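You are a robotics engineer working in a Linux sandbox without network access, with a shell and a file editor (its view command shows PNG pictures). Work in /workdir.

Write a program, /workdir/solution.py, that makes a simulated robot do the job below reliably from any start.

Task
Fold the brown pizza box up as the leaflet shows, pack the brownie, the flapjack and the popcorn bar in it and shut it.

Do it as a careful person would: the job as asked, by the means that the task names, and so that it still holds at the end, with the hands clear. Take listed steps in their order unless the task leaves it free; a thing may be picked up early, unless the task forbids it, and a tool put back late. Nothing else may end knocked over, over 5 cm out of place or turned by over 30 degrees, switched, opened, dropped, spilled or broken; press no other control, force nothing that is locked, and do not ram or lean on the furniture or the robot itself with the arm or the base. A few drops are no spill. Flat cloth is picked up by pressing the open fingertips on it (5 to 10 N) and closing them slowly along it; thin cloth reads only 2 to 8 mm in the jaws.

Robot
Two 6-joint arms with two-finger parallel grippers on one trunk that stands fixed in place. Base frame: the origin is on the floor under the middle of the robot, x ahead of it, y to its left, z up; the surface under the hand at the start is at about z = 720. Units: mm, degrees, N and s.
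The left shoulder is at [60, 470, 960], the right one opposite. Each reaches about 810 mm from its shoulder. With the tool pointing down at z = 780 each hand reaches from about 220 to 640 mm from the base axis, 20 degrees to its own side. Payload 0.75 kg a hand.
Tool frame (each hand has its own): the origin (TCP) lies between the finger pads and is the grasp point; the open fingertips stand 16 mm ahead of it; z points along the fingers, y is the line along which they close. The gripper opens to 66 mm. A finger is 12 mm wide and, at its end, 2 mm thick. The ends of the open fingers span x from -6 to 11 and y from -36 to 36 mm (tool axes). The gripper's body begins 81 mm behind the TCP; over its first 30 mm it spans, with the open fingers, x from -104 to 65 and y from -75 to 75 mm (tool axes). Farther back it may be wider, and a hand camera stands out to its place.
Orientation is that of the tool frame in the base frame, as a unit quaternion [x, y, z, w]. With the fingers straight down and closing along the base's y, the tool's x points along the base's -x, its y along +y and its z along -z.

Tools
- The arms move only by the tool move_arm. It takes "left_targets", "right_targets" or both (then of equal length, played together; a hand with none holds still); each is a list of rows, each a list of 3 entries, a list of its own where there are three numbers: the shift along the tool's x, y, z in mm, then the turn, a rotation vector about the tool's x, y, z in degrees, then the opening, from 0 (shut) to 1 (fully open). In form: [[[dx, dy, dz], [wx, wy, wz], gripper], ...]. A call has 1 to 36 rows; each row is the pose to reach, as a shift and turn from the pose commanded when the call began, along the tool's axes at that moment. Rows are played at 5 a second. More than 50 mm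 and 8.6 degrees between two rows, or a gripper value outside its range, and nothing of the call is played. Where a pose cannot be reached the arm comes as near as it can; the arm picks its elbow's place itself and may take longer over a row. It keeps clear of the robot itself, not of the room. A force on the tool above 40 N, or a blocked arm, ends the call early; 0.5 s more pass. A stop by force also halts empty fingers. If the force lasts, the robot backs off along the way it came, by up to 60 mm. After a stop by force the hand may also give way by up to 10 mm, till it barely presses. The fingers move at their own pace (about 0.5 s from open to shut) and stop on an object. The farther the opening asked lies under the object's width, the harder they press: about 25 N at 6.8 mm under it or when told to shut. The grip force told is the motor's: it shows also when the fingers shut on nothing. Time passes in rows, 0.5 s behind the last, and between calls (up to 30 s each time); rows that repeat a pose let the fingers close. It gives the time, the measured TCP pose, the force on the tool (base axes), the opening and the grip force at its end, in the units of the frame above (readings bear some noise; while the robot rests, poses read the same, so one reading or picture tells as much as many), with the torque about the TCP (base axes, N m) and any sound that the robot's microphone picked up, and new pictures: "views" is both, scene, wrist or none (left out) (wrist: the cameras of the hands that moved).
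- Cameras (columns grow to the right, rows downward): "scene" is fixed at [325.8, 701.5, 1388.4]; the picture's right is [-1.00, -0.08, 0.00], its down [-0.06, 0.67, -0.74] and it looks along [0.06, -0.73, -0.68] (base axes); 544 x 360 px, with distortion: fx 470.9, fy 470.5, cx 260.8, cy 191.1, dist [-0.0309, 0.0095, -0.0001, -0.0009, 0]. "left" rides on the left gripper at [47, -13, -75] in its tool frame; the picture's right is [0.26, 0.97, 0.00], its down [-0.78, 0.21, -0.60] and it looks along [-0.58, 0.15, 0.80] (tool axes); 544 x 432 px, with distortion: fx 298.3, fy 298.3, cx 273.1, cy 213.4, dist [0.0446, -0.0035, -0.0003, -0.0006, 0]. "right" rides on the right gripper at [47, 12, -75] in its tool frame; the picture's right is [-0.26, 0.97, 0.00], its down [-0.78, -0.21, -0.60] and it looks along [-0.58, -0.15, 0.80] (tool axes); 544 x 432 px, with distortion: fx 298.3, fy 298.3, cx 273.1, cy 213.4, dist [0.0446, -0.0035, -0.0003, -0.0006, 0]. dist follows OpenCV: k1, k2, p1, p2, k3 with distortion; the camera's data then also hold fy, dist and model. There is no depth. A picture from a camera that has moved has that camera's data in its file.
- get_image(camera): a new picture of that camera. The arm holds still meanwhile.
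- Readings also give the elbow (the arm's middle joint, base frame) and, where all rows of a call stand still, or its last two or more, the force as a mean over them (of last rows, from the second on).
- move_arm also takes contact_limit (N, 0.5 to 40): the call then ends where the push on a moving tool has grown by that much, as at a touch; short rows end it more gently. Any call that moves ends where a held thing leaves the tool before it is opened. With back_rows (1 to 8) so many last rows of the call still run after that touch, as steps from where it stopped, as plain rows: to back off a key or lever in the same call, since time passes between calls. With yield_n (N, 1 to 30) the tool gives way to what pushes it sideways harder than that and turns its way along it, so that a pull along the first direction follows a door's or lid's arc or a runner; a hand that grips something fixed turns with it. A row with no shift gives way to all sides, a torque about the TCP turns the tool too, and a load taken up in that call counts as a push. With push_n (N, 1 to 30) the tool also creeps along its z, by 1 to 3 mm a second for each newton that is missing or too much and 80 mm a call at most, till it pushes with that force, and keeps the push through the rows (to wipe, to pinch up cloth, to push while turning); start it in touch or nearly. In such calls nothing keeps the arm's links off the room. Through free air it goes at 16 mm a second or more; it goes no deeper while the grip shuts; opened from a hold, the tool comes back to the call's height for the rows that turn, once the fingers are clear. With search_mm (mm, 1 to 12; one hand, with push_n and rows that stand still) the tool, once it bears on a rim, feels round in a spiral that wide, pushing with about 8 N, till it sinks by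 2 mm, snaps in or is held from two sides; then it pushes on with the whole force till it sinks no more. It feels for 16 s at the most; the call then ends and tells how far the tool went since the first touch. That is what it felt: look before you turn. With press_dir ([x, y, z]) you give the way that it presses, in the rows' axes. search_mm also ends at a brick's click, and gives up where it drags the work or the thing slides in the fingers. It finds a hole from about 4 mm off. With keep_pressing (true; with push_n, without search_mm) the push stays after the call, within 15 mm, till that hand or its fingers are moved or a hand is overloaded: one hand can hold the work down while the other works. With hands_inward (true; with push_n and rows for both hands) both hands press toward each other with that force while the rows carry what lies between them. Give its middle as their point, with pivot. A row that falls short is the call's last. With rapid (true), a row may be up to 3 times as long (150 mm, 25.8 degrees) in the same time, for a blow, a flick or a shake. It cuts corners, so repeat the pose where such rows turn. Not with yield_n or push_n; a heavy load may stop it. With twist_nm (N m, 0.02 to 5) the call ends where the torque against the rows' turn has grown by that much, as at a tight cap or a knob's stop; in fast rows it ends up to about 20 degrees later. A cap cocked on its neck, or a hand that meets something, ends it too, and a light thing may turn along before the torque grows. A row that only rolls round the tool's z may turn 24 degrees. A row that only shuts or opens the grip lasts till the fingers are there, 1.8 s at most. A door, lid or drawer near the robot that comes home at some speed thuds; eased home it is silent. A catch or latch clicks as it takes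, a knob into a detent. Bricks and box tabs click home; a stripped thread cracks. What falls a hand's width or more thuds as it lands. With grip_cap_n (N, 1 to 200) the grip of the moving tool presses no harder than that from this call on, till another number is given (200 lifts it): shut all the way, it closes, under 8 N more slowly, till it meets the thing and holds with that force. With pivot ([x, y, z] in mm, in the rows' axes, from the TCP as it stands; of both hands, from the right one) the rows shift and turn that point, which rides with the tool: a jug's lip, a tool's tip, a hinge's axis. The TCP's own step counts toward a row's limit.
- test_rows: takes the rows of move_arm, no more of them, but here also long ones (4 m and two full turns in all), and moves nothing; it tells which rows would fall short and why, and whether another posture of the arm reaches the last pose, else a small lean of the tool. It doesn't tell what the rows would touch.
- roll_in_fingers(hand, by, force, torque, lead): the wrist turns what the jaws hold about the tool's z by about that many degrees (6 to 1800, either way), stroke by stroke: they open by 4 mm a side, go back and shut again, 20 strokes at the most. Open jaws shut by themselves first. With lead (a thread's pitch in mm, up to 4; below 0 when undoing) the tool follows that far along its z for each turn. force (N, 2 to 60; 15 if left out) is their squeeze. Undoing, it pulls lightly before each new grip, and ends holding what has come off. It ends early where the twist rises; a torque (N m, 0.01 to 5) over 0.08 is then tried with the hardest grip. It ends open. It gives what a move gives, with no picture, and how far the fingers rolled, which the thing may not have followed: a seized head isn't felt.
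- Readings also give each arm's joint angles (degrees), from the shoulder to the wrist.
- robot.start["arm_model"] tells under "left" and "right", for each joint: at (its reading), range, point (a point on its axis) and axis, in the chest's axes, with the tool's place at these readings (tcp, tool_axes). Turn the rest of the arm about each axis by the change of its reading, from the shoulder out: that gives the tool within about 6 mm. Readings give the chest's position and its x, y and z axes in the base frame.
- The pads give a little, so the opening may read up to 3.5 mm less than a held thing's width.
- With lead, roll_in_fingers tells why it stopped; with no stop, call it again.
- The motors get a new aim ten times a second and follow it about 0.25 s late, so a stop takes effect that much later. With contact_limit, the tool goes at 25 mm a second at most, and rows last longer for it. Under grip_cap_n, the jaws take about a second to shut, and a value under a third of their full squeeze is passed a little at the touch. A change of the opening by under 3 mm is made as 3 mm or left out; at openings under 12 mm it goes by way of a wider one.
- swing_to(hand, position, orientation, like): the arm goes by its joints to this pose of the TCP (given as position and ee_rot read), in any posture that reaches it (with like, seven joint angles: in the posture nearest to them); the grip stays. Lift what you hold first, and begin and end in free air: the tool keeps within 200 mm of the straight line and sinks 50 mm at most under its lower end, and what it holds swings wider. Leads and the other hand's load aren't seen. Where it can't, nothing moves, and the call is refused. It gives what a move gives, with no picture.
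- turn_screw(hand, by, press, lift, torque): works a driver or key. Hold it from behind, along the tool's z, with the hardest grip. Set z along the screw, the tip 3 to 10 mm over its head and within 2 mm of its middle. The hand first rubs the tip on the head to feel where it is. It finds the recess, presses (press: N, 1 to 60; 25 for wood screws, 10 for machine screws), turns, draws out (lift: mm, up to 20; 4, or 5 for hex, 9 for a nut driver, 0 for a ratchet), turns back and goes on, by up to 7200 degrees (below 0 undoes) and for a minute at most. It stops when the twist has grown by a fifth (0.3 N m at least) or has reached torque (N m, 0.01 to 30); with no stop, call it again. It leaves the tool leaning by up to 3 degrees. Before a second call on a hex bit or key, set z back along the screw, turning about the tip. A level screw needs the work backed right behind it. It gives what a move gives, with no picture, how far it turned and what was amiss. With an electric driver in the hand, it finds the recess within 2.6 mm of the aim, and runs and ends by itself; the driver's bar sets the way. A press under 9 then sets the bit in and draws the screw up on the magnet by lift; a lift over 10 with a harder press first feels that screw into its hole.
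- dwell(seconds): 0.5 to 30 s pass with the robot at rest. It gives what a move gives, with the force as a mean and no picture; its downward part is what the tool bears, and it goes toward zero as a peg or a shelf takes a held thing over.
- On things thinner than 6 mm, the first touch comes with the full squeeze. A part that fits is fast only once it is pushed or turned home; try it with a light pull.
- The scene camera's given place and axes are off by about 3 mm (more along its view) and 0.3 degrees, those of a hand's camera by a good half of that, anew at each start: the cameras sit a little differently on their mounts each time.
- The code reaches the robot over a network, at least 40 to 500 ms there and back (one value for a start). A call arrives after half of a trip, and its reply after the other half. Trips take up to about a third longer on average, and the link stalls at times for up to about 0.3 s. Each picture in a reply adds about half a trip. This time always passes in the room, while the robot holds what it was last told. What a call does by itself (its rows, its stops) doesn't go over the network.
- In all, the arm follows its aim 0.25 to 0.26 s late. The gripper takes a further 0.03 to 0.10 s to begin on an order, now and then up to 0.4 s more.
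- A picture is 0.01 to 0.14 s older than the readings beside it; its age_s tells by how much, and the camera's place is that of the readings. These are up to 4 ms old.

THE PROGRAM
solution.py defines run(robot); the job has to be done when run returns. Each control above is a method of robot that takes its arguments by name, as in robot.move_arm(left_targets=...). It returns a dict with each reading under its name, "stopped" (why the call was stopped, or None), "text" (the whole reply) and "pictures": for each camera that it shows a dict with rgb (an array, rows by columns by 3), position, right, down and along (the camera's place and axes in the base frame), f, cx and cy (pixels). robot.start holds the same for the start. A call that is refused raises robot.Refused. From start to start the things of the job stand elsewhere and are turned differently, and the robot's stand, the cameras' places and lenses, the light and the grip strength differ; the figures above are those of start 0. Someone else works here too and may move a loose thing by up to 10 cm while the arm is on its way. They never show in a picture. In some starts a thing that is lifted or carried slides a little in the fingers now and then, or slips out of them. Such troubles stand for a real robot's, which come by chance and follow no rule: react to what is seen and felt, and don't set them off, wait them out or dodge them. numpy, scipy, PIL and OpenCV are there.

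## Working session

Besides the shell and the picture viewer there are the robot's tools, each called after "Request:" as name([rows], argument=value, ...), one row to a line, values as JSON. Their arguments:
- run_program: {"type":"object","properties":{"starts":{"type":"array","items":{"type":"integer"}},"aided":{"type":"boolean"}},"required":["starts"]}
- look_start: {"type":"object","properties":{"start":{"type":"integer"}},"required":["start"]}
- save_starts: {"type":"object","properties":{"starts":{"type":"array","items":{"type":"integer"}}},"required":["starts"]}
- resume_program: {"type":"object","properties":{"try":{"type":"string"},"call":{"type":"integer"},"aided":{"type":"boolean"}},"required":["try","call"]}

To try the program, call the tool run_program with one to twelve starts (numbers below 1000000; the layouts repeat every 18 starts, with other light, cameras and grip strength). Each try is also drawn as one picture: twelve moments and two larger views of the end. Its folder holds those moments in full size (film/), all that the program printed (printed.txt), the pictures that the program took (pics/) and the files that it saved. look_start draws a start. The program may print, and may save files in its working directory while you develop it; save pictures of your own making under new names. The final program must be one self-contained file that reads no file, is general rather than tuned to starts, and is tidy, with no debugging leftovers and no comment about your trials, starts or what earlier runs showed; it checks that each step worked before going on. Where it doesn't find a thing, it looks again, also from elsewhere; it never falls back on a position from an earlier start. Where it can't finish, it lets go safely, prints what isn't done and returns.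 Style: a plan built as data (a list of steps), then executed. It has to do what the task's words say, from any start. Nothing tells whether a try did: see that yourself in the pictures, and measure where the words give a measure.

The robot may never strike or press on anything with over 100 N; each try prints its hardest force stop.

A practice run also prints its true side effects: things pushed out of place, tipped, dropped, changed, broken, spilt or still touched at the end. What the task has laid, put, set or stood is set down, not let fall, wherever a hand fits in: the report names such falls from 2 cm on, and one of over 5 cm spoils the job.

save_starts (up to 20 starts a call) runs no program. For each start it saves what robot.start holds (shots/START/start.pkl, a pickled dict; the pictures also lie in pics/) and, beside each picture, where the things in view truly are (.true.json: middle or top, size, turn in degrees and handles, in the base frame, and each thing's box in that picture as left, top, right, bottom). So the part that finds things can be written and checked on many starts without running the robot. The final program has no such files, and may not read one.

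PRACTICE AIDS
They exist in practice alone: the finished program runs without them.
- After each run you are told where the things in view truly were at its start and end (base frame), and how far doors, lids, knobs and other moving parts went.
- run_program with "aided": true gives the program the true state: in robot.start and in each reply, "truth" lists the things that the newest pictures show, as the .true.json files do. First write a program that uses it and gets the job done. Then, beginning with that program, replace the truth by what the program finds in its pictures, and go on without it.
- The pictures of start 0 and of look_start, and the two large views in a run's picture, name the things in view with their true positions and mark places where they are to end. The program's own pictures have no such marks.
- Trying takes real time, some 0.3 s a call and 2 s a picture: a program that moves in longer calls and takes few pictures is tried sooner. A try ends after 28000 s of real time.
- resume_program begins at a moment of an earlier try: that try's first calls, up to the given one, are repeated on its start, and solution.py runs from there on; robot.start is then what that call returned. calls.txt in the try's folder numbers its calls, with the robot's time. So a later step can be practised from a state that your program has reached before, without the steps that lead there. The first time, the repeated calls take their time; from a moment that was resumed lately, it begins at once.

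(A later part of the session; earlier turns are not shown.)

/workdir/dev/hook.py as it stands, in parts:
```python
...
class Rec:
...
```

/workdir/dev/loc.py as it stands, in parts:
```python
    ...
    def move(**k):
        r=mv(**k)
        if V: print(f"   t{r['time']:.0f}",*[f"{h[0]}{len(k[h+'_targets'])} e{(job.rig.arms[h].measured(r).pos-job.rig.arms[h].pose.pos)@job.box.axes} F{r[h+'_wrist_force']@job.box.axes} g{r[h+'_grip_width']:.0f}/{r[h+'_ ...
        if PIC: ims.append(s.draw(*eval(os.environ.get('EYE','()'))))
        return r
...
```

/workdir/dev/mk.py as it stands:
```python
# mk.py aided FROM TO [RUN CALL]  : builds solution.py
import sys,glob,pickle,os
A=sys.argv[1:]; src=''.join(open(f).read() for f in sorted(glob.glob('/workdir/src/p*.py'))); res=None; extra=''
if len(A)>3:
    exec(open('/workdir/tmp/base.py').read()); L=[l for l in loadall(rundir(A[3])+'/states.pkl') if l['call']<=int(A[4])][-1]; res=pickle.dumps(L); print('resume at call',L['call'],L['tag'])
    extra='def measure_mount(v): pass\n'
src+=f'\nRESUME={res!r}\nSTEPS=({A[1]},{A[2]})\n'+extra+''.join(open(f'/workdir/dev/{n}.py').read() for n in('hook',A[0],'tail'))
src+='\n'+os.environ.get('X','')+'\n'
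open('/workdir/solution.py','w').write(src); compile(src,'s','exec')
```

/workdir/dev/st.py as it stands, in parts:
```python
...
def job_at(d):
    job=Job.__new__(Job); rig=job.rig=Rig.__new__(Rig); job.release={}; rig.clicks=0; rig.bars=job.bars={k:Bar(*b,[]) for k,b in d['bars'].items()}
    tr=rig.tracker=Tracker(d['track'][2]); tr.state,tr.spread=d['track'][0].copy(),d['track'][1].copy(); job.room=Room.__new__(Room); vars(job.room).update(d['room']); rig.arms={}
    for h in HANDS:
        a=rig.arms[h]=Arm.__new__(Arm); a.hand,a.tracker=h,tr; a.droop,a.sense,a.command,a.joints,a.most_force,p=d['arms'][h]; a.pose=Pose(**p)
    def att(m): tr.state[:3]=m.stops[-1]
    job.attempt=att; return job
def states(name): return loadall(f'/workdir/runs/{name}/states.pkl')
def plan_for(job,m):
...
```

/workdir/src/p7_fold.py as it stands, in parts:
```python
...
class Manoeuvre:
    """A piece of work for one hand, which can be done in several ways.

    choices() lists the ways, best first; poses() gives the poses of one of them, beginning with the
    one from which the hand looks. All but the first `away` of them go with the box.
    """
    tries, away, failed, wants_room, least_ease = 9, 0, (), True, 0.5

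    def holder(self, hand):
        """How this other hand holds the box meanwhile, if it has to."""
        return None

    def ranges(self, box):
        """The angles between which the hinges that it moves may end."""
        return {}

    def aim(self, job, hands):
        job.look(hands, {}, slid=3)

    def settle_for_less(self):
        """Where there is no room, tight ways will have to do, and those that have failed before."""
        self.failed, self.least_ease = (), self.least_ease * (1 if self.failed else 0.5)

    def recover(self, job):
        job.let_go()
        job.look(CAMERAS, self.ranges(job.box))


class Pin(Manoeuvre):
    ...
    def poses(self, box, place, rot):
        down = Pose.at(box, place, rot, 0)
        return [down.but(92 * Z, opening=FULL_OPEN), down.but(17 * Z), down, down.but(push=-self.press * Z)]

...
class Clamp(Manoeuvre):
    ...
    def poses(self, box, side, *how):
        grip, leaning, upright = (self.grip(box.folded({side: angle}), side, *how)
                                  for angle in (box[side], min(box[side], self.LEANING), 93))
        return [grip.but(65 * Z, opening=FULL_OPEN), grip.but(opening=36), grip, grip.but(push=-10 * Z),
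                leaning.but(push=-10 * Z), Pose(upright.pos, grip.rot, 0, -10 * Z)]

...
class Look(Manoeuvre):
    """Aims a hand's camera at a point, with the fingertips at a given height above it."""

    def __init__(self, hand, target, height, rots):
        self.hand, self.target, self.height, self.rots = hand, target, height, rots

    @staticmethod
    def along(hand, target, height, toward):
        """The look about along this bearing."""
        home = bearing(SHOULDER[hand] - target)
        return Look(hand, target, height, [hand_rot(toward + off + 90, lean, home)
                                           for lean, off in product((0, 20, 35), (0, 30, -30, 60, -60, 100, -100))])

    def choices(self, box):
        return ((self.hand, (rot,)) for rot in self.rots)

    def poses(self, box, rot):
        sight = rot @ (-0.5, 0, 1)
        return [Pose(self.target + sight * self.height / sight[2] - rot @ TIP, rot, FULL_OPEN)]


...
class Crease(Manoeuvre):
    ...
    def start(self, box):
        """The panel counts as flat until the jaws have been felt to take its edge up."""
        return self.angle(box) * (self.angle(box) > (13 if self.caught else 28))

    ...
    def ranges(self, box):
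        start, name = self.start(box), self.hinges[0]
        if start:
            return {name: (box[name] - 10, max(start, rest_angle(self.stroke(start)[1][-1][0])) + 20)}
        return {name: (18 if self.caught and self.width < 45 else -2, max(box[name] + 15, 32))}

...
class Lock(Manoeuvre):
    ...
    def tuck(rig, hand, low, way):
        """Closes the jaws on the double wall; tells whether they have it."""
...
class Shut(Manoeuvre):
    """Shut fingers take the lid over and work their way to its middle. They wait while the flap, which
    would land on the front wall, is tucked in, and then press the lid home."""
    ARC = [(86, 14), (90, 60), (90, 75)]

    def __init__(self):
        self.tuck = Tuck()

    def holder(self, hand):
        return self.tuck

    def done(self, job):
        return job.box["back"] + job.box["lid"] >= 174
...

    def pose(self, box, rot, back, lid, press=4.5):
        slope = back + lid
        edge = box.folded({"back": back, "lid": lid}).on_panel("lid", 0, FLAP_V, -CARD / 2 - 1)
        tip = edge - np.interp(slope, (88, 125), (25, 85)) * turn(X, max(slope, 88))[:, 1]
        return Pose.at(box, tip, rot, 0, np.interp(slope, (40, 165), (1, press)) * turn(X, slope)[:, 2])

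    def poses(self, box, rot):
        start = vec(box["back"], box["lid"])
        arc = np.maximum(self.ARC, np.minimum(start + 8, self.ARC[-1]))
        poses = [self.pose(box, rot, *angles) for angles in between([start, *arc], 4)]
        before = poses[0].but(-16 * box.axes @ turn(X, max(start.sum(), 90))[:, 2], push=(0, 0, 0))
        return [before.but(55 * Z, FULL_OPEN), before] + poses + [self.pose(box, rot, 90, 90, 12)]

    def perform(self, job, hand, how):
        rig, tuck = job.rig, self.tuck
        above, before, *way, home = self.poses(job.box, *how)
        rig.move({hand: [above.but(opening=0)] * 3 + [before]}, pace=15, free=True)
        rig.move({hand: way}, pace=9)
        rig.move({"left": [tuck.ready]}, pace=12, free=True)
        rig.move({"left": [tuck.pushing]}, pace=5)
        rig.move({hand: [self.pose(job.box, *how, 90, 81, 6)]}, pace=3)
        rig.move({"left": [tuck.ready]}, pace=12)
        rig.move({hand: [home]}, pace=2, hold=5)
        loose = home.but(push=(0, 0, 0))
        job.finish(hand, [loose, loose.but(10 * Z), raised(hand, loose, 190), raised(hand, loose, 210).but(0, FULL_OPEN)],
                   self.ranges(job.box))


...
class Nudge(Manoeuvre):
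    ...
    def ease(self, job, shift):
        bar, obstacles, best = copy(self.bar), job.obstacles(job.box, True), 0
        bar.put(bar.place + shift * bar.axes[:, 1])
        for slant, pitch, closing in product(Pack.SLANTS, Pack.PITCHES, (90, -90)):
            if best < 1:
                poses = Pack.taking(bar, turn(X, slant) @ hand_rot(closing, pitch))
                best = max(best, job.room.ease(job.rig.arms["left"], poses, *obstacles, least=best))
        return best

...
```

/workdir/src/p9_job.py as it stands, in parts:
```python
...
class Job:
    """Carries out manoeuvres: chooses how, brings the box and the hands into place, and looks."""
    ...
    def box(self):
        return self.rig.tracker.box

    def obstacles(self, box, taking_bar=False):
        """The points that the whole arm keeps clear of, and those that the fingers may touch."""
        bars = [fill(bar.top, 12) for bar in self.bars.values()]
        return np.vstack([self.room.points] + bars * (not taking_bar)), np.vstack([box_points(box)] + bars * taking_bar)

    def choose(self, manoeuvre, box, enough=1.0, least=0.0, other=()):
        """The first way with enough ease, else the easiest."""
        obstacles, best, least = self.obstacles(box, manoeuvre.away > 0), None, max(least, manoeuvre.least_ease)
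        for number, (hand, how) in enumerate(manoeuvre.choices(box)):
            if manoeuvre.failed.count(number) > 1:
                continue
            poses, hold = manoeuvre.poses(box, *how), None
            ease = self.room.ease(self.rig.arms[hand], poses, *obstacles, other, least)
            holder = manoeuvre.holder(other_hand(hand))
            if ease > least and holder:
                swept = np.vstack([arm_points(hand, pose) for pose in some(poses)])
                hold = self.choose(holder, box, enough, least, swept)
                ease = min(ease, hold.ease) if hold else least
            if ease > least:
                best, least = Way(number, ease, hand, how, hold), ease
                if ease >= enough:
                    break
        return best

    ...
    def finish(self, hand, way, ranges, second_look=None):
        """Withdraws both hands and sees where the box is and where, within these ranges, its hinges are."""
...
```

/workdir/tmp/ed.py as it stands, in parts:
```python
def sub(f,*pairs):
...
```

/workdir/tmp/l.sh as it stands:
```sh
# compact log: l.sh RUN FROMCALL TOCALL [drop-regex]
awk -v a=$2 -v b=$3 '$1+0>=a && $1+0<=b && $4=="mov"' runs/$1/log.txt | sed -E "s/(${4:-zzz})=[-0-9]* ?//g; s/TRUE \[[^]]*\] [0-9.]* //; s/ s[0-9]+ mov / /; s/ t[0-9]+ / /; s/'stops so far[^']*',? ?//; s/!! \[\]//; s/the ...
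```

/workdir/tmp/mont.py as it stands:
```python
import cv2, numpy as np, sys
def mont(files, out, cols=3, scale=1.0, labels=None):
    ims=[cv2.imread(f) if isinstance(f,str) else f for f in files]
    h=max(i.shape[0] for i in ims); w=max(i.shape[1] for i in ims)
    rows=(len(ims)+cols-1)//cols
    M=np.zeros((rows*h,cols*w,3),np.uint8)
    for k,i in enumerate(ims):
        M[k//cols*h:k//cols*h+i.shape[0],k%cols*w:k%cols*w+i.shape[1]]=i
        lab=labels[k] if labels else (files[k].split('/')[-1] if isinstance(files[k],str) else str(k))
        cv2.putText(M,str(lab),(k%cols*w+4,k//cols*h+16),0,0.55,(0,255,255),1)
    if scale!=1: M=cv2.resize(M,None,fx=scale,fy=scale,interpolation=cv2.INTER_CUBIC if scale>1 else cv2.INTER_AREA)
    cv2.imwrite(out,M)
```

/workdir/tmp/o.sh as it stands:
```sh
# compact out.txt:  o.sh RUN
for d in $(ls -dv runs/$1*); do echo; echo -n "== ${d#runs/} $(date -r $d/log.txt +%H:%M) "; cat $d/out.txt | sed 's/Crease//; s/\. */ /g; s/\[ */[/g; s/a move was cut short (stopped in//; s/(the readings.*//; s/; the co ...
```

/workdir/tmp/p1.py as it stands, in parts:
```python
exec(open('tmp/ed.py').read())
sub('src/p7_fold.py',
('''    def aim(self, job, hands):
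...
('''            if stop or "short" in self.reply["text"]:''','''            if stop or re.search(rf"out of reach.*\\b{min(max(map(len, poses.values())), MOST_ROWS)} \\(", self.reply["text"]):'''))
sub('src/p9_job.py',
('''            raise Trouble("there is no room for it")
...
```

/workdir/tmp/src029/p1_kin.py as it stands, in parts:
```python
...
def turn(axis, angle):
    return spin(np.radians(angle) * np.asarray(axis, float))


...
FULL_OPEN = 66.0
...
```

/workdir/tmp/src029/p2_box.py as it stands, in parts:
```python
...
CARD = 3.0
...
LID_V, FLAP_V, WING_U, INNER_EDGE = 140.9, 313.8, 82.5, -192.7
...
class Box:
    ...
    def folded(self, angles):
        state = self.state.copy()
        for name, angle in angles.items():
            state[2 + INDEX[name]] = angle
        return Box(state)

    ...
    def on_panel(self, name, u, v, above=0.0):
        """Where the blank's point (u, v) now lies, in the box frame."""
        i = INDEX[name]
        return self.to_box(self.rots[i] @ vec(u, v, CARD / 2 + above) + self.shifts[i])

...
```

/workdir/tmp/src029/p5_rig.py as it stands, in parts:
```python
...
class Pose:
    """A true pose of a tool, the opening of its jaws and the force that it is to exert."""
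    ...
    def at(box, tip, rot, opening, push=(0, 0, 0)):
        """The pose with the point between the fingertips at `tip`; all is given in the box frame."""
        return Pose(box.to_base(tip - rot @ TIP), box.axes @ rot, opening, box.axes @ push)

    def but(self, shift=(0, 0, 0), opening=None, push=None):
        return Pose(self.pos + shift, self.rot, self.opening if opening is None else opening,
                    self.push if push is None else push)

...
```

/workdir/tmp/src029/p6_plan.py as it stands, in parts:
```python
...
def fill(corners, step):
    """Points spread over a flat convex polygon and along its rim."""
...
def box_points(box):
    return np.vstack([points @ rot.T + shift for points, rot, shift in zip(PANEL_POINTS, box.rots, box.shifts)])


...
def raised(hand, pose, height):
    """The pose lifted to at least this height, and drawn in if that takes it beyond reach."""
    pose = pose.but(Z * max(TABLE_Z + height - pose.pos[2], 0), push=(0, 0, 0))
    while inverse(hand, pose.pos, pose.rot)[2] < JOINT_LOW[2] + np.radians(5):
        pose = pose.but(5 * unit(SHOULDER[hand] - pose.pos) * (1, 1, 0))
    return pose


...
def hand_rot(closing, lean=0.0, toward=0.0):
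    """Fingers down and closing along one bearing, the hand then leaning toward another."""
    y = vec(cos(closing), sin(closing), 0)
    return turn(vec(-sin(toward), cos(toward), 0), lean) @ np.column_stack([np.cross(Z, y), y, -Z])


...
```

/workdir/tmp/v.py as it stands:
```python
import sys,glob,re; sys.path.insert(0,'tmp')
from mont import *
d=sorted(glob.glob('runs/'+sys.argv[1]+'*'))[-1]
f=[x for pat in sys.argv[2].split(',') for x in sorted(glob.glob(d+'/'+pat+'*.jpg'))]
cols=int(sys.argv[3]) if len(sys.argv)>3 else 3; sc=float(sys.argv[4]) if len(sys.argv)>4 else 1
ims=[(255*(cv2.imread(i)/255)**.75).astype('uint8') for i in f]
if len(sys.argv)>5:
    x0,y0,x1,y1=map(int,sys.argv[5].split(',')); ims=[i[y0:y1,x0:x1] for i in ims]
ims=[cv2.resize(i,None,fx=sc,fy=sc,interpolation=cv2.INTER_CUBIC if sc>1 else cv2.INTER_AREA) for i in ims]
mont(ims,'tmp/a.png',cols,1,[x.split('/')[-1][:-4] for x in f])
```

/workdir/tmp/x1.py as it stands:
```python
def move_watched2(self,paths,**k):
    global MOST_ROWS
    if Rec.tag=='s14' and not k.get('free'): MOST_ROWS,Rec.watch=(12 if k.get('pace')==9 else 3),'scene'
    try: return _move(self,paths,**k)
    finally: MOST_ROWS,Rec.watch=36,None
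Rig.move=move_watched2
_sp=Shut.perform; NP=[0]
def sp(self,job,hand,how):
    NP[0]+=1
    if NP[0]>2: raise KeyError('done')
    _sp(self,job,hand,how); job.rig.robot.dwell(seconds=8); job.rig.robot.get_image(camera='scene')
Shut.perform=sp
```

```bash
cd /workdir; bash tmp/o.sh 030; bash tmp/l.sh 030_start33 88 140 'NS|FS|FFE|NFE|NBE|FBE|front'
```

```text
== 030_start33 22:58  #9 flap=88 #10 Carry [371 -50 182 ] FS=92|Prise FS=92|Prise back=7/0 lid=9/-2|Lid back=29 lid=1 #11 Pack [2 49 ] #12 Pack [-6 2 ] #13 Pack [5 -41 ] #14 Shut back=41/91 lid=52/43|Shut|Shut|Shut|Shut|Shut|Shut|Shut|Shut|FAILED 14 every try has failed|END t1294 cpu40|
88 l4: e[-1 -0.4 0.2] F[1 -1 3] g55.6/0.0 
89 l9: e[-0.5 -1.7 -1.1] F[3 -5 3] g32.4/3.7 
90 l1: e[1.8 -2.1 -2.9] F[-6 5 -6] g32.4/3.5 
91 l17: e[1.8 -0.1 0 ] F[6 -13 -0] g32.4/3.4 
94 l5: e[1.8 1.3 0.4] F[1 -0 3] g32.4/2.9 
95 l5: e[1.8 1.2 -1.4] F[-0 3 3] g32.4/2.7 
96 l14: e[2.1 0 -2.7] F[0 1 -5] g65.9/0.1 
100 l36: e[-2 -0.6 1.9] F[-6 8 -2] g65.9/0.1 
101 l17: e[-3 0.1 3.9] F[-4 6 -3] g65.9/0.0 
102 r31: e[6.8 -7.1 -0.2] F[-1 1 3] g65.9/0.1 
105 l8: e[-0.9 1.6 1.8] F[3 -3 4] g65.9/0.1 
106 l2: e[-1 -0 0] F[4 -6 3] g65.9/0.0 top=84 inner=95 flap=88 lid=-1 NW=92 FW=93 
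107 r7: e[2.4 -4.7 0.2] F[-2 0 2] g0.0/25.0 
108 r12: e[-1.2 1.4 3.6] F[1 1 -5] g0.0/25.2 top=84 inner=95 flap=88 NW=92 FW=93 back=45 
109 r12: e[-1.1 2.3 5.8] F[0 0 -6] g0.0/25.7 top=84 inner=95 flap=88 lid=3 NW=92 FW=93 back=62 
110 r12: e[-2.1 0.9 6.5] F[7 5 -0] g0.0/24.9 top=84 inner=95 flap=88 lid=6 FW=93 NW=92 back=82 
111 r12: e[-2.1 -1.7 11.9] F[5 6 2] g0.0/25.3 top=84 inner=95 lid=22 flap=88 FW=93 NW=92 back=91 
112 r12: e[-0.9 -2.2 9.7] F[5 5 3] g0.0/25.2 lid=58 top=84 inner=95 NW=92 FW=93 flap=88 back=90 
113 r3: e[-0.7 -2.4 8.4] F[5 5 3] g0.0/25.3 lid=70 top=84 inner=95 flap=88 NW=92 FW=93 back=90 
114 l4: e[1.4 0.7 -1.5] F[-3 6 -6] g65.9/0.0 
115 l3: e[-2.8 -0.8 2 ] F[4 -6 2] g65.9/0.1 lid=70 flap=88 top=84 inner=95 NW=92 FW=93 back=90 
116 l3: e[-4.1 -2 0.6] F[4 -7 2] g65.9/0.0 lid=70 flap=102 top=84 inner=95 NW=92 FW=93 back=90 
117 r3: e[-0.8 -2.7 9.5] F[3 2 6] g0.0/24.3 lid=74 flap=103 top=84 inner=95 NW=92 FW=93 back=90 
118 r1: e[-0.8 -2.7 10.1] F[3 4 5] g0.0/24.5 lid=75 flap=104 top=84 inner=95 NW=92 FW=93 back=90 
119 l3: e[0.1 -0.2 0.4] F[-5 5 -6] g65.9/0.1 lid=76 top=84 flap=94 inner=95 NW=92 FW=93 back=90 
120 r3: e[-1.1 -2.3 14.3] F[8 8 14] g0.0/25.5 lid=76 top=84 flap=94 inner=95 NW=92 FW=93 back=91 
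121 r3: e[-2.4 -3.4 19.9] F[8 10 22] g0.0/25.5 lid=76 top=84 flap=94 inner=95 NW=92 FW=93 back=91 
122 r3: e[-4 -4.6 21.8] F[9 11 24] g0.0/24.2 lid=76 flap=94 top=84 inner=95 NW=92 FW=93 back=91 
123 r3: e[-4.1 -4.9 21.9] F[7 7 23] g0.0/24.9 lid=76 flap=94 top=84 inner=95 NW=92 FW=93 back=91 
124 r15: e[-1.4 0.3 8.8] F[-0 1 -5] g65.6/0.0 
125 l4: e[-1.8 -1 1.8] F[1 0 -5] g65.9/0.0 
131 l3: e[-5.4 0.1 7.3] F[-3 2 -2] g65.9/0.0 flap=88 top=84 inner=95 lid=43 NW=92 FW=93 
132 l2: e[-5.4 0.2 7.5] F[-3 1 -2] g65.9/0.0 flap=88 top=84 inner=95 lid=43 NW=92 FW=93 
134 r3: e[0.5 -1.2 14.8] F[6 3 -1] g65.6/0.0 flap=88 top=84 inner=95 lid=43 NW=92 FW=93 
135 r2: e[0.4 -1.2 14.9] F[6 3 0] g65.6/0.1 flap=88 top=84 inner=95 lid=43 NW=92 FW=93 
```

```bash
cd /workdir; tail -32 runs/030_start33/log.txt | cut -c1-230 | sed -E 's/(NS|FS|FFE|NFE|NBE|FBE|front|top|inner)=[-0-9]* ?//g'; python3 tmp/v.py 030 'scene_116,scene_119,scene_128,left_127,right_126,right_129' 3 1
```

```text
117 t1248 s14 mov r3: e[-0.8 -2.7  9.5] F[3. 2. 6.] T0.13 g0.0/24.3  TRUE [365.0, -50.0, 721.0] 184.0 t0 lid=74 flap=103 NW=92 FW=93 back=90 
118 t1249 s14 mov r1: e[-0.8 -2.7 10.1] F[3. 4. 5.] T0.12 g0.0/24.5  TRUE [365.0, -50.0, 721.0] 184.0 t0 lid=75 flap=104 NW=92 FW=93 back=90 
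119 t1250 s14 mov l3: e[ 0.1 -0.2  0.4] F[-5.  5. -6.] T0.10 g65.9/0.1  TRUE [365.0, -50.0, 721.0] 184.0 t0 lid=76 flap=94 NW=92 FW=93 back=90 
120 t1252 s14 mov r3: e[-1.1 -2.3 14.3] F[ 8.  8. 14.] T0.03 g0.0/25.5  TRUE [365.0, -50.0, 721.0] 184.0 t0 lid=76 flap=94 NW=92 FW=93 back=91 
121 t1253 s14 mov r3: e[-2.4 -3.4 19.9] F[ 8. 10. 22.] T0.20 g0.0/25.5  TRUE [366.0, -48.0, 721.0] 184.0 t0 lid=76 flap=94 NW=92 FW=93 back=91 
122 t1255 s14 mov r3: e[-4.  -4.6 21.8] F[ 9. 11. 24.] T-0.00 g0.0/24.2  TRUE [368.0, -47.0, 721.0] 184.0 t0 lid=76 flap=94 NW=92 FW=93 back=91 
123 t1256 s14 mov r3: e[-4.1 -4.9 21.9] F[ 7.  7. 23.] T0.15 g0.0/24.9  TRUE [368.0, -46.0, 721.0] 184.0 t0 lid=76 flap=94 NW=92 FW=93 back=91 
124 t1260 s14 mov r15: e[-1.4  0.3  8.8] F[-0.  1. -5.] T-0.03 g65.6/0.0   
125 t1262 s14 mov l4: e[-1.8 -1.   1.8] F[ 1.  0. -5.] T0.07 g65.9/0.0   
126 t0 s14 get  TRUE [368.0, -46.0, 721.0] 184.0 t0 flap=88 lid=43 NW=92 FW=93 
127 t0 s14 get  TRUE [368.0, -46.0, 721.0] 184.0 t0 flap=88 lid=43 NW=92 FW=93 
128 t0 s14 get  TRUE [368.0, -46.0, 721.0] 184.0 t0 flap=88 lid=43 NW=92 FW=93 
      16 EST [370.6 -44.2 184.4] back=41 lid=52 flap=85 NW=91 FW=90 sup 0.82/194 3.2s
129 t1275 s14 dwe   
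130 t0 s14 get  TRUE [368.0, -46.0, 721.0] 184.0 t0 flap=88 lid=43 NW=92 FW=93 
== 99 Shut back=41/91 lid=52/43
== 130 Shut 
== 130 Shut 
== 130 Shut 
== 130 Shut 
== 130 Shut 
== 130 Shut 
== 130 Shut 
== 130 Shut 
== FAILED 14 every try has failed
131 t1288 s14 mov l3: e[-5.4  0.1  7.3] F[-3.  2. -2.] T-0.08 g65.9/0.0  TRUE [368.0, -46.0, 721.0] 184.0 t0 flap=88 lid=43 NW=92 FW=93 
132 t1289 s14 mov l2: e[-5.4  0.2  7.5] F[-3.  1. -2.] T-0.10 g65.9/0.0  TRUE [368.0, -46.0, 721.0] 184.0 t0 flap=88 lid=43 NW=92 FW=93 
133 t1290 s14 swi   
134 t1291 s14 mov r3: e[ 0.5 -1.2 14.8] F[ 6.  3. -1.] T-0.10 g65.6/0.0  TRUE [368.0, -46.0, 721.0] 184.0 t0 flap=88 lid=43 NW=92 FW=93 
135 t1292 s14 mov r2: e[ 0.4 -1.2 14.9] F[6. 3. 0.] T-0.10 g65.6/0.1  TRUE [368.0, -46.0, 721.0] 184.0 t0 flap=88 lid=43 NW=92 FW=93 
136 t1294 s14 swi   
== END t1294 cpu40
```

View /workdir/tmp/a.png

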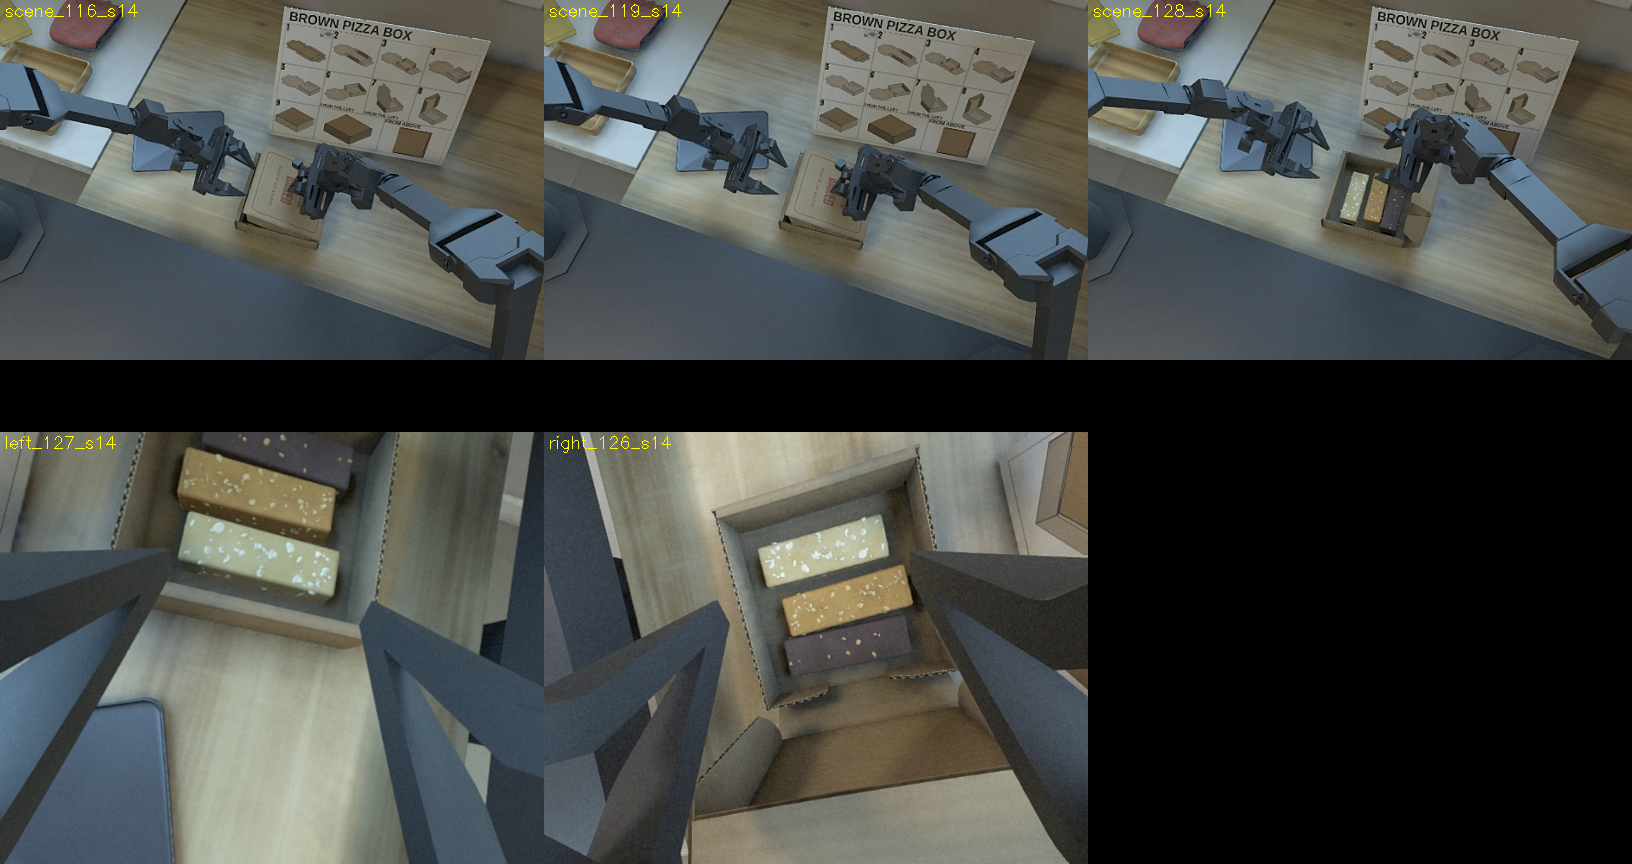

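```bash
cd /workdir; python3 - <<'E'
exec(open('tmp/ed.py').read())
f='src/p7_fold.py'
sub(f,('''    def pose(self, box, rot, back, lid, press=4.5):
        slope = back + lid
        edge = box.folded({"back": back, "lid": lid}).on_panel("lid", 0, FLAP_V, -CARD / 2 - 1)
        tip = edge - np.interp(slope, (88, 125), (25, 85)) * turn(X, max(slope, 88))[:, 1]
        return Pose.at(box, tip, rot, 0, np.interp(slope, (40, 165), (1, press)) * turn(X, slope)[:, 2])
''','''    @staticmethod
    def pose(box, rot, back, lid):
        edge = box.folded({"back": back, "lid": lid}).on_panel("lid", 0, FLAP_V, -CARD / 2 - 1)
        slope = max(back + lid, 88)
        return Pose.at(box, edge - np.interp(slope, (88, 125), (25, 85)) * turn(X, slope)[:, 1], rot, 0)
'''),('''        before = poses[0].but(-16 * box.axes @ turn(X, max(start.sum(), 90))[:, 2], push=(0, 0, 0))
        return [before.but(55 * Z, FULL_OPEN), before] + poses + [self.pose(box, rot, 90, 90, 12)]
''','''        before = poses[0].but(-16 * box.axes @ turn(X, max(start.sum(), 90))[:, 2])
        return [before.but(55 * Z, FULL_OPEN), before] + poses + [self.pose(box, rot, 90, 90)]
'''),('''        rig.move({hand: way}, pace=9)
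        rig.move({"left": [tuck.ready]}, pace=12, free=True)
        rig.move({"left": [tuck.pushing]}, pace=5)
        rig.move({hand: [self.pose(job.box, *how, 90, 81, 6)]}, pace=3)
        rig.move({"left": [tuck.ready]}, pace=12)
        rig.move({hand: [home]}, pace=2, hold=5)
        loose = home.but(push=(0, 0, 0))
        job.finish(hand, [loose, loose.but(10 * Z), raised(hand, loose, 190), raised(hand, loose, 210).but(0, FULL_OPEN)],
                   self.ranges(job.box))
''','''        for part in (way[:-12], way[-12:-5], way[-5:-2], way[-2:]):
            rig.move({hand: part}, pace=9, free=True)
        rig.move({"left": [tuck.ready]}, pace=12, free=True)
        rig.move({"left": [tuck.pushing]}, pace=5)
        for lid in (77, 79, 81):
            rig.move({hand: [self.pose(job.box, *how, 90, lid)]}, pace=3, free=True)
        rig.move({"left": [tuck.ready]}, pace=12)
        rig.move({hand: [home.but(push=-10 * Z)]}, pace=2, hold=5)
        job.finish(hand, [home, raised(hand, home, 190), raised(hand, home, 210).but(0, FULL_OPEN)], self.ranges(job.box))
'''),('''    ARC = [(86, 14), (90, 60), (90, 75)]
''','''    ARC, giving_way = [(86, 14), (90, 60), (90, 74)], {"back": 90, "lid": 90}
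'''),('''    tries, away, failed, wants_room, least_ease = 9, 0, (), True, 0.5''','''    tries, away, failed, wants_room, least_ease, giving_way = 9, 0, (), True, 0.5, {}'''))
s=open('src/p9_job.py').read()
s=s.replace("self.obstacles(box, manoeuvre.away > 0)","self.obstacles(box, manoeuvre)")
s=s.replace('''    def obstacles(self, box, taking_bar=False):
        """The points that the whole arm keeps clear of, and those that the fingers may touch."""
        bars = [fill(bar.top, 12) for bar in self.bars.values()]
        return np.vstack([self.room.points] + bars * (not taking_bar)), np.vstack([box_points(box)] + bars * taking_bar)
''','''    def obstacles(self, box, manoeuvre=Manoeuvre):
        """The points that the whole arm keeps clear of, and those that the fingers may touch."""
        solid, touchable = [self.room.points], [box_points(box.folded(manoeuvre.giving_way))]
        (touchable if manoeuvre.away else solid).extend(fill(bar.top, 12) for bar in self.bars.values())
        return np.vstack(solid), np.vstack(touchable)
''')
open('src/p9_job.py','w').write(s)
E
cat > tmp/q4.py <<'E'
exec(open('/workdir/dev/st.py').read())
S=[s for s in states('030_start33') if s['tag']=='s14']
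for s in S[:2]:
    j=job_at(s); m=Shut(); print(j.box['back'],j.box['lid'],plan_for(j,m), len(m.poses(j.box,hand_rot(0))))
for d in sorted(glob.glob('runs/028_*')):
    S=[s for s in states(d[5:]) if s['tag']=='s14']
    if S: j=job_at(S[0]); print(d[9:],j.box.state[:3],plan_for(j,Shut()))
E
export OMP_NUM_THREADS=1; python3 tmp/q4.py;  python3 dev/loc.py 8 14 15 -v | cut -c1-200 | tail -18
```

```text
30.184796438336416 0.598018226523914 r0:2.00 0s 34
41.13580758381271 51.8042874742891 r0:2.00 0s 21
start18 [421.  13. 186.] r0:2.00 0s
start21 [413.  -3. 184.] r0:2.00 0s
start23 [357. -50. 183.] r0:2.00 0s
start25 [398.  19. 165.] r0:2.00 0s
start28 [405. -35. 185.] r0:2.00 0s
start29 [411.  45. 184.] r0:2.00 0s
start33 [360.  -5. 195.] r0:2.00 0s
start35 [350. -98. 159.] r4:2.00 0s
   t1097 l8 e[-0.  1.  1.] F[ 5. -7.  7.] g66/0 [396. -39. 185.]   
   t1098 l3 e[ 0. -0. -0.] F[ 5. -8.  7.] g66/0 [396. -39. 185.]   
   t1100 r7 e[ 1. -1.  1.] F[-1. -1.  4.] g0/17 [396. -39. 185.]   
   t1108 r36 e[-5.  1.  2.] F[5. 6. 5.] g0/17 [396. -39. 185.] back=82 lid=36  
   t1111 r9 e[-2.  1.  0.] F[5. 6. 6.] g0/17 [396. -39. 185.] back=90 lid=54  
   t1112 r3 e[-2.  1.  0.] F[4. 7. 6.] g0/17 [396. -39. 185.] back=91 lid=65  
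   t1114 r2 e[-1.  1.  0.] F[4. 7. 6.] g0/17 [396. -39. 185.] back=91 lid=73  
   t1115 l4 e[1. 0. 0.] F[-5.  9. -7.] g66/0 [396. -39. 185.] back=91 lid=73  
   t1117 l7 e[-1. -1. -2.] F[  5. -10.   6.] g66/0 [396. -39. 185.] back=90 lid=73 flap=105  
   t1119 r2 e[-1.  1.  1.] F[5. 8. 7.] g0/17 [396. -39. 185.] back=91 lid=75 flap=107  
   t1120 r2 e[-1.  1.  1.] F[5. 9. 9.] g0/17 [396. -39. 185.] back=91 lid=78 flap=109  
   t1121 r2 e[-1.  1.  1.] F[ 5. 10. 10.] g0/17 [396. -39. 185.] back=91 lid=79 flap=111  
   t1122 l3 e[0. 0. 1.] F[-5.  8. -7.] g66/0 [396. -39. 185.] back=90 lid=82 flap=100  
   t1126 r12 e[ 9. -3. -4.] F[ 6.  8. 16.] g0/17 [396. -39. 185.] back=91 lid=93 flap=100  heard: click
   t1129 r14 e[ 7. -6. -2.] F[ 0.  1. -3.] g66/0 [396. -39. 185.] back=90 lid=91 flap=99  
   t1131 l4 e[-1.  0.  1.] F[ 1. -1. -4.] g66/0 [396. -39. 185.] back=90 lid=91 flap=99  
back=90 lid=91 flap=99
8: 1131s (13) back=90 lid=91 flap=99
```

```bash
cd /workdir; cat >> tmp/x1.py <<'E'
_fin=Job.finish
def fin(job,hand,way,*a):
    if Rec.tag=='s14' and way[0].opening==0:
        rig=job.rig; home=way[0]; V=job.box.axes[:,1]
        if not rig.clicks and NP[0]==2:
            rig.move({hand:[home.but(-70*V,push=-2*Z)]},pace=9)
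            rig.move({hand:[home.but(-70*V,push=-18*Z)]},pace=9,hold=20)
            home=home.but(-70*V); way=[home.but(40*Z)]+way[1:]
        rig.move({hand:[home,home.but(25*Z)]},pace=3)
        way=[home.but(30*Z)]+way[1:]
    return _fin(job,hand,way,*a)
Job.finish=fin
E
X="$(cat tmp/x1.py)" python3 dev/mk.py aided 9 15 028_start33 356
```

```text
resume at call 354 s9
```

Request:
resume_program(try="028_start33", call=354, aided=true)

```text
start 33: the program ran to its end; ended at 1108 s after 53 calls; force stops 0; side effects: none; picture: runs/031_start33/film.png
truly, at the start (base frame, mm): brown pizza box middle [306.0, -102.0, 721.0], turned -173.0 degrees; brownie middle [410.0, 308.0, 736.0], turned -156.0 degrees; brown pizza box inside top [306.0, -104.0, 723.0], turned -173.0 degrees; flapjack middle [436.0, 243.0, 736.0], turned -160.0 degrees; popcorn bar middle [462.0, 178.0, 736.0], turned -157.0 degrees; small baking tray middle [436.0, 243.0, 723.0], turned -158.0 degrees; brown pizza box left side middle [416.0, -89.0, 721.0], turned to 0.0 degrees (shut 90.0, open 0.0); brown pizza box front wall middle [292.0, 13.0, 721.0], turned to -0.0 degrees (shut 90.0, open 0.0); brown pizza box left front ear middle [402.0, 28.0, 721.0], turned to -0.0 degrees (shut 90.0, open 0.0); brown pizza box wall top middle [288.0, 41.0, 721.0], turned to -0.0 degrees (shut 90.0, open 0.0); brown pizza box back wall middle [320.0, -218.0, 721.0], turned to -0.0 degrees (shut 90.0, open 0.0); brown pizza box inner wall middle [285.0, 68.0, 721.0], turned to 0.0 degrees (shut 90.0, open 0.0); brown pizza box right side middle [195.0, -116.0, 721.0], turned to 0.0 degrees (shut 90.0, open 0.0); brown pizza box left back ear middle [430.0, -203.0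, 721.0], turned to 0.0 degrees (shut 90.0, open 0.0); brown pizza box right back ear middle [210.0, -231.0, 721.0], turned to 0.0 degrees (shut 90.0, open 0.0); leaflet middle [649.0, -148.0, 853.0], turned -82.0 degrees
truly, at the end (base frame, mm): brown pizza box middle [367.0, -50.0, 721.0], turned -176.0 degrees; brownie middle [410.0, 308.0, 736.0], turned -156.0 degrees; brown pizza box inside top [367.0, -51.0, 723.0], turned -176.0 degrees; flapjack middle [436.0, 243.0, 736.0], turned -160.0 degrees; popcorn bar middle [462.0, 178.0, 736.0], turned -157.0 degrees; brown pizza box lid flap middle [384.0, -309.0, 869.0], turned to 85.8 degrees (shut 90.0, open 0.0); brown pizza box wall top middle [361.0, 39.0, 771.0], turned to 84.3 degrees (shut 90.0, open 0.0); brown pizza box front wall middle [361.0, 42.0, 746.0], turned to 89.5 degrees (shut 90.0, open 0.0); brown pizza box inner wall middle [361.0, 35.0, 747.0], turned to 94.9 degrees (shut 90.0, open 0.0); brown pizza box right lid wing middle [298.0, -247.0, 818.0], turned to 92.7 degrees (shut 90.0, open 0.0); brown pizza box lid middle [380.0, -251.0, 801.0], turned to 3.7 degrees (shut 90.0, open 0.0); brown pizza box left lid wing middle [460.0, -237.0, 818.0], turned to 93.1 degrees (shut 90.0, open 0.0); brown pizza box left side middle [452.0, -44.0, 746.0], turned to 91.5 degrees (shut 90.0, open 0.0); brown pizza box right side middle [281.0, -55.0, 746.0], turned to 91.4 degrees (shut 90.0, open 0.0); brown pizza box right back ear middle [314.0, -141.0, 745.0], turned to 90.6 degrees (shut 90.0, open 0.0); brown pizza box back wall middle [374.0, -162.0, 735.0], turned to 33.3 degrees (shut 90.0, open 0.0)
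truly, parts that move: brown pizza box left side turns from 90 (shut) to 0 (open) degrees: 0 at the start, 0 to 91.6 on the way, 91.5 at the end; brown pizza box front wall turns from 90 (shut) to 0 (open) degrees: -0 at the start, -0 to 89.5 on the way, 89.5 at the end; brown pizza box left front ear turns from 90 (shut) to 0 (open) degrees: -0 at the start, -0 to 89.6 on the way, 89.6 at the end; brown pizza box wall top turns from 90 (shut) to 0 (open) degrees: -0 at the start, -0 to 84.3 on the way, 84.3 at the end; brown pizza box back wall turns from 90 (shut) to 0 (open) degrees: -0 at the start, -0.2 to 90.6 on the way, 33.3 at the end; brown pizza box inner wall turns from 90 (shut) to 0 (open) degrees: 0 at the start, 0 to 94.9 on the way, 94.9 at the end; brown pizza box right side turns from 90 (shut) to 0 (open) degrees: 0 at the start, 0 to 91.4 on the way, 91.4 at the end; brown pizza box left back ear turns from 90 (shut) to 0 (open) degrees: 0 at the start, 0 to 92.6 on the way, 92.6 at the end
EXC 'bool' object has no attribute 'giving_way'
```

```bash
cd /workdir; bash tmp/o.sh 031; bash tmp/l.sh 031_start33 105 240 'NS|FS|FFE|NFE|NBE|FBE|front|top|inner'
```

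```text
== 031_start33 23:06  #9 flap=86 #10 Carry [372 -49 182 ] FS=92|Prise FS=92|Prise lid=17/-2|Lid back=31 lid=6/4 #11 
```

```bash
cd /workdir; sed -i 's/job.obstacles(job.box, True)/job.obstacles(job.box, self)/' src/p7_fold.py; grep -n "obstacles(" src/*.py | cut -c1-120; export OMP_NUM_THREADS=1; python3 dev/loc.py "[4,8]" 11 15; X="$(cat tmp/x1.py)" python3 dev/mk.py aided 9 15 028_start33 356
```

```text
src/p7_fold.py:725:        bar, obstacles, best = copy(self.bar), job.obstacles(job.box, self), 0
src/p9_job.py:22:    def obstacles(self, box, manoeuvre=Manoeuvre):
src/p9_job.py:30:        obstacles, best, least = self.obstacles(box, manoeuvre), None, max(least, manoeuvre.least_ease)
src/p9_job.py:51:        solid, card = self.obstacles(box, manoeuvre)
src/p9_job.py:119:        fixed = np.vstack(self.obstacles(self.box))
4: 1105s (25) P[-5. 43. 15.], NS=92, NS=90, P[ 1.  9. 15.], P[  0. -42.  15.], back=90 lid=91 flap=98
8: 1131s (25) back=32, P[ 5.  5. 15.], P[  3. -42.  15.], back=90 lid=91 flap=99
resume at call 354 s9
```

Request:
resume_program(try="028_start33", call=354, aided=true)

```text
start 33: the program ran to its end; ended at 1369 s after 177 calls; force stops 0; side effects: none; picture: runs/032_start33/film.png
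truly, at the start (base frame, mm): brown pizza box middle [306.0, -102.0, 721.0], turned -173.0 degrees; brownie middle [410.0, 308.0, 736.0], turned -156.0 degrees; brown pizza box inside top [306.0, -104.0, 723.0], turned -173.0 degrees; flapjack middle [436.0, 243.0, 736.0], turned -160.0 degrees; popcorn bar middle [462.0, 178.0, 736.0], turned -157.0 degrees; small baking tray middle [436.0, 243.0, 723.0], turned -158.0 degrees; brown pizza box left side middle [416.0, -89.0, 721.0], turned to 0.0 degrees (shut 90.0, open 0.0); brown pizza box front wall middle [292.0, 13.0, 721.0], turned to -0.0 degrees (shut 90.0, open 0.0); brown pizza box left front ear middle [402.0, 28.0, 721.0], turned to -0.0 degrees (shut 90.0, open 0.0); brown pizza box wall top middle [288.0, 41.0, 721.0], turned to -0.0 degrees (shut 90.0, open 0.0); brown pizza box back wall middle [320.0, -218.0, 721.0], turned to -0.0 degrees (shut 90.0, open 0.0); brown pizza box inner wall middle [285.0, 68.0, 721.0], turned to 0.0 degrees (shut 90.0, open 0.0); brown pizza box right side middle [195.0, -116.0, 721.0], turned to 0.0 degrees (shut 90.0, open 0.0); brown pizza box left back ear middle [430.0, -203.0, 721.0], turned to 0.0 degrees (shut 90.0, open 0.0); brown pizza box right back ear middle [210.0, -231.0, 721.0], turned to 0.0 degrees (shut 90.0, open 0.0); leaflet middle [649.0, -148.0, 853.0], turned -82.0 degrees
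truly, at the end (base frame, mm): brown pizza box middle [368.0, 0.0, 721.0], turned -176.0 degrees; brown pizza box wall top middle [362.0, 88.0, 771.0], turned to 84.0 degrees (shut 90.0, open 0.0); brown pizza box lid middle [368.0, -8.0, 774.0], turned to 90.5 degrees (shut 90.0, open 0.0); brown pizza box lid flap middle [362.0, 80.0, 757.0], turned to 88.7 degrees (shut 90.0, open 0.0); brown pizza box inner wall middle [362.0, 84.0, 747.0], turned to 95.1 degrees (shut 90.0, open 0.0); brown pizza box right lid wing middle [287.0, -9.0, 755.0], turned to 92.6 degrees (shut 90.0, open 0.0); brown pizza box front wall middle [362.0, 91.0, 746.0], turned to 89.5 degrees (shut 90.0, open 0.0); brown pizza box right side middle [282.0, -6.0, 746.0], turned to 91.3 degrees (shut 90.0, open 0.0); brown pizza box left lid wing middle [449.0, 2.0, 755.0], turned to 93.0 degrees (shut 90.0, open 0.0); brown pizza box left side middle [453.0, 5.0, 746.0], turned to 91.4 degrees (shut 90.0, open 0.0); brown pizza box back wall middle [374.0, -93.0, 746.0], turned to 87.3 degrees (shut 90.0, open 0.0); small baking tray middle [436.0, 243.0, 723.0], turned -158.0 degrees; leaflet middle [649.0, -148.0, 853.0], turned -82.0 degrees
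truly, parts that move: brown pizza box left side turns from 90 (shut) to 0 (open) degrees: 0 at the start, 0 to 91.6 on the way, 91.4 at the end; brown pizza box front wall turns from 90 (shut) to 0 (open) degrees: -0 at the start, -0 to 89.5 on the way, 89.5 at the end; brown pizza box left front ear turns from 90 (shut) to 0 (open) degrees: -0 at the start, -0 to 89.6 on the way, 89.6 at the end; brown pizza box wall top turns from 90 (shut) to 0 (open) degrees: -0 at the start, -0 to 84.3 on the way, 84 at the end; brown pizza box back wall turns from 90 (shut) to 0 (open) degrees: -0 at the start, -0.2 to 90.6 on the way, 87.3 at the end; brown pizza box inner wall turns from 90 (shut) to 0 (open) degrees: 0 at the start, 0 to 95.1 on the way, 95.1 at the end; brown pizza box right side turns from 90 (shut) to 0 (open) degrees: 0 at the start, 0 to 91.4 on the way, 91.3 at the end; brown pizza box left back ear turns from 90 (shut) to 0 (open) degrees: 0 at the start, 0 to 92.6 on the way, 92.6 at the end
```

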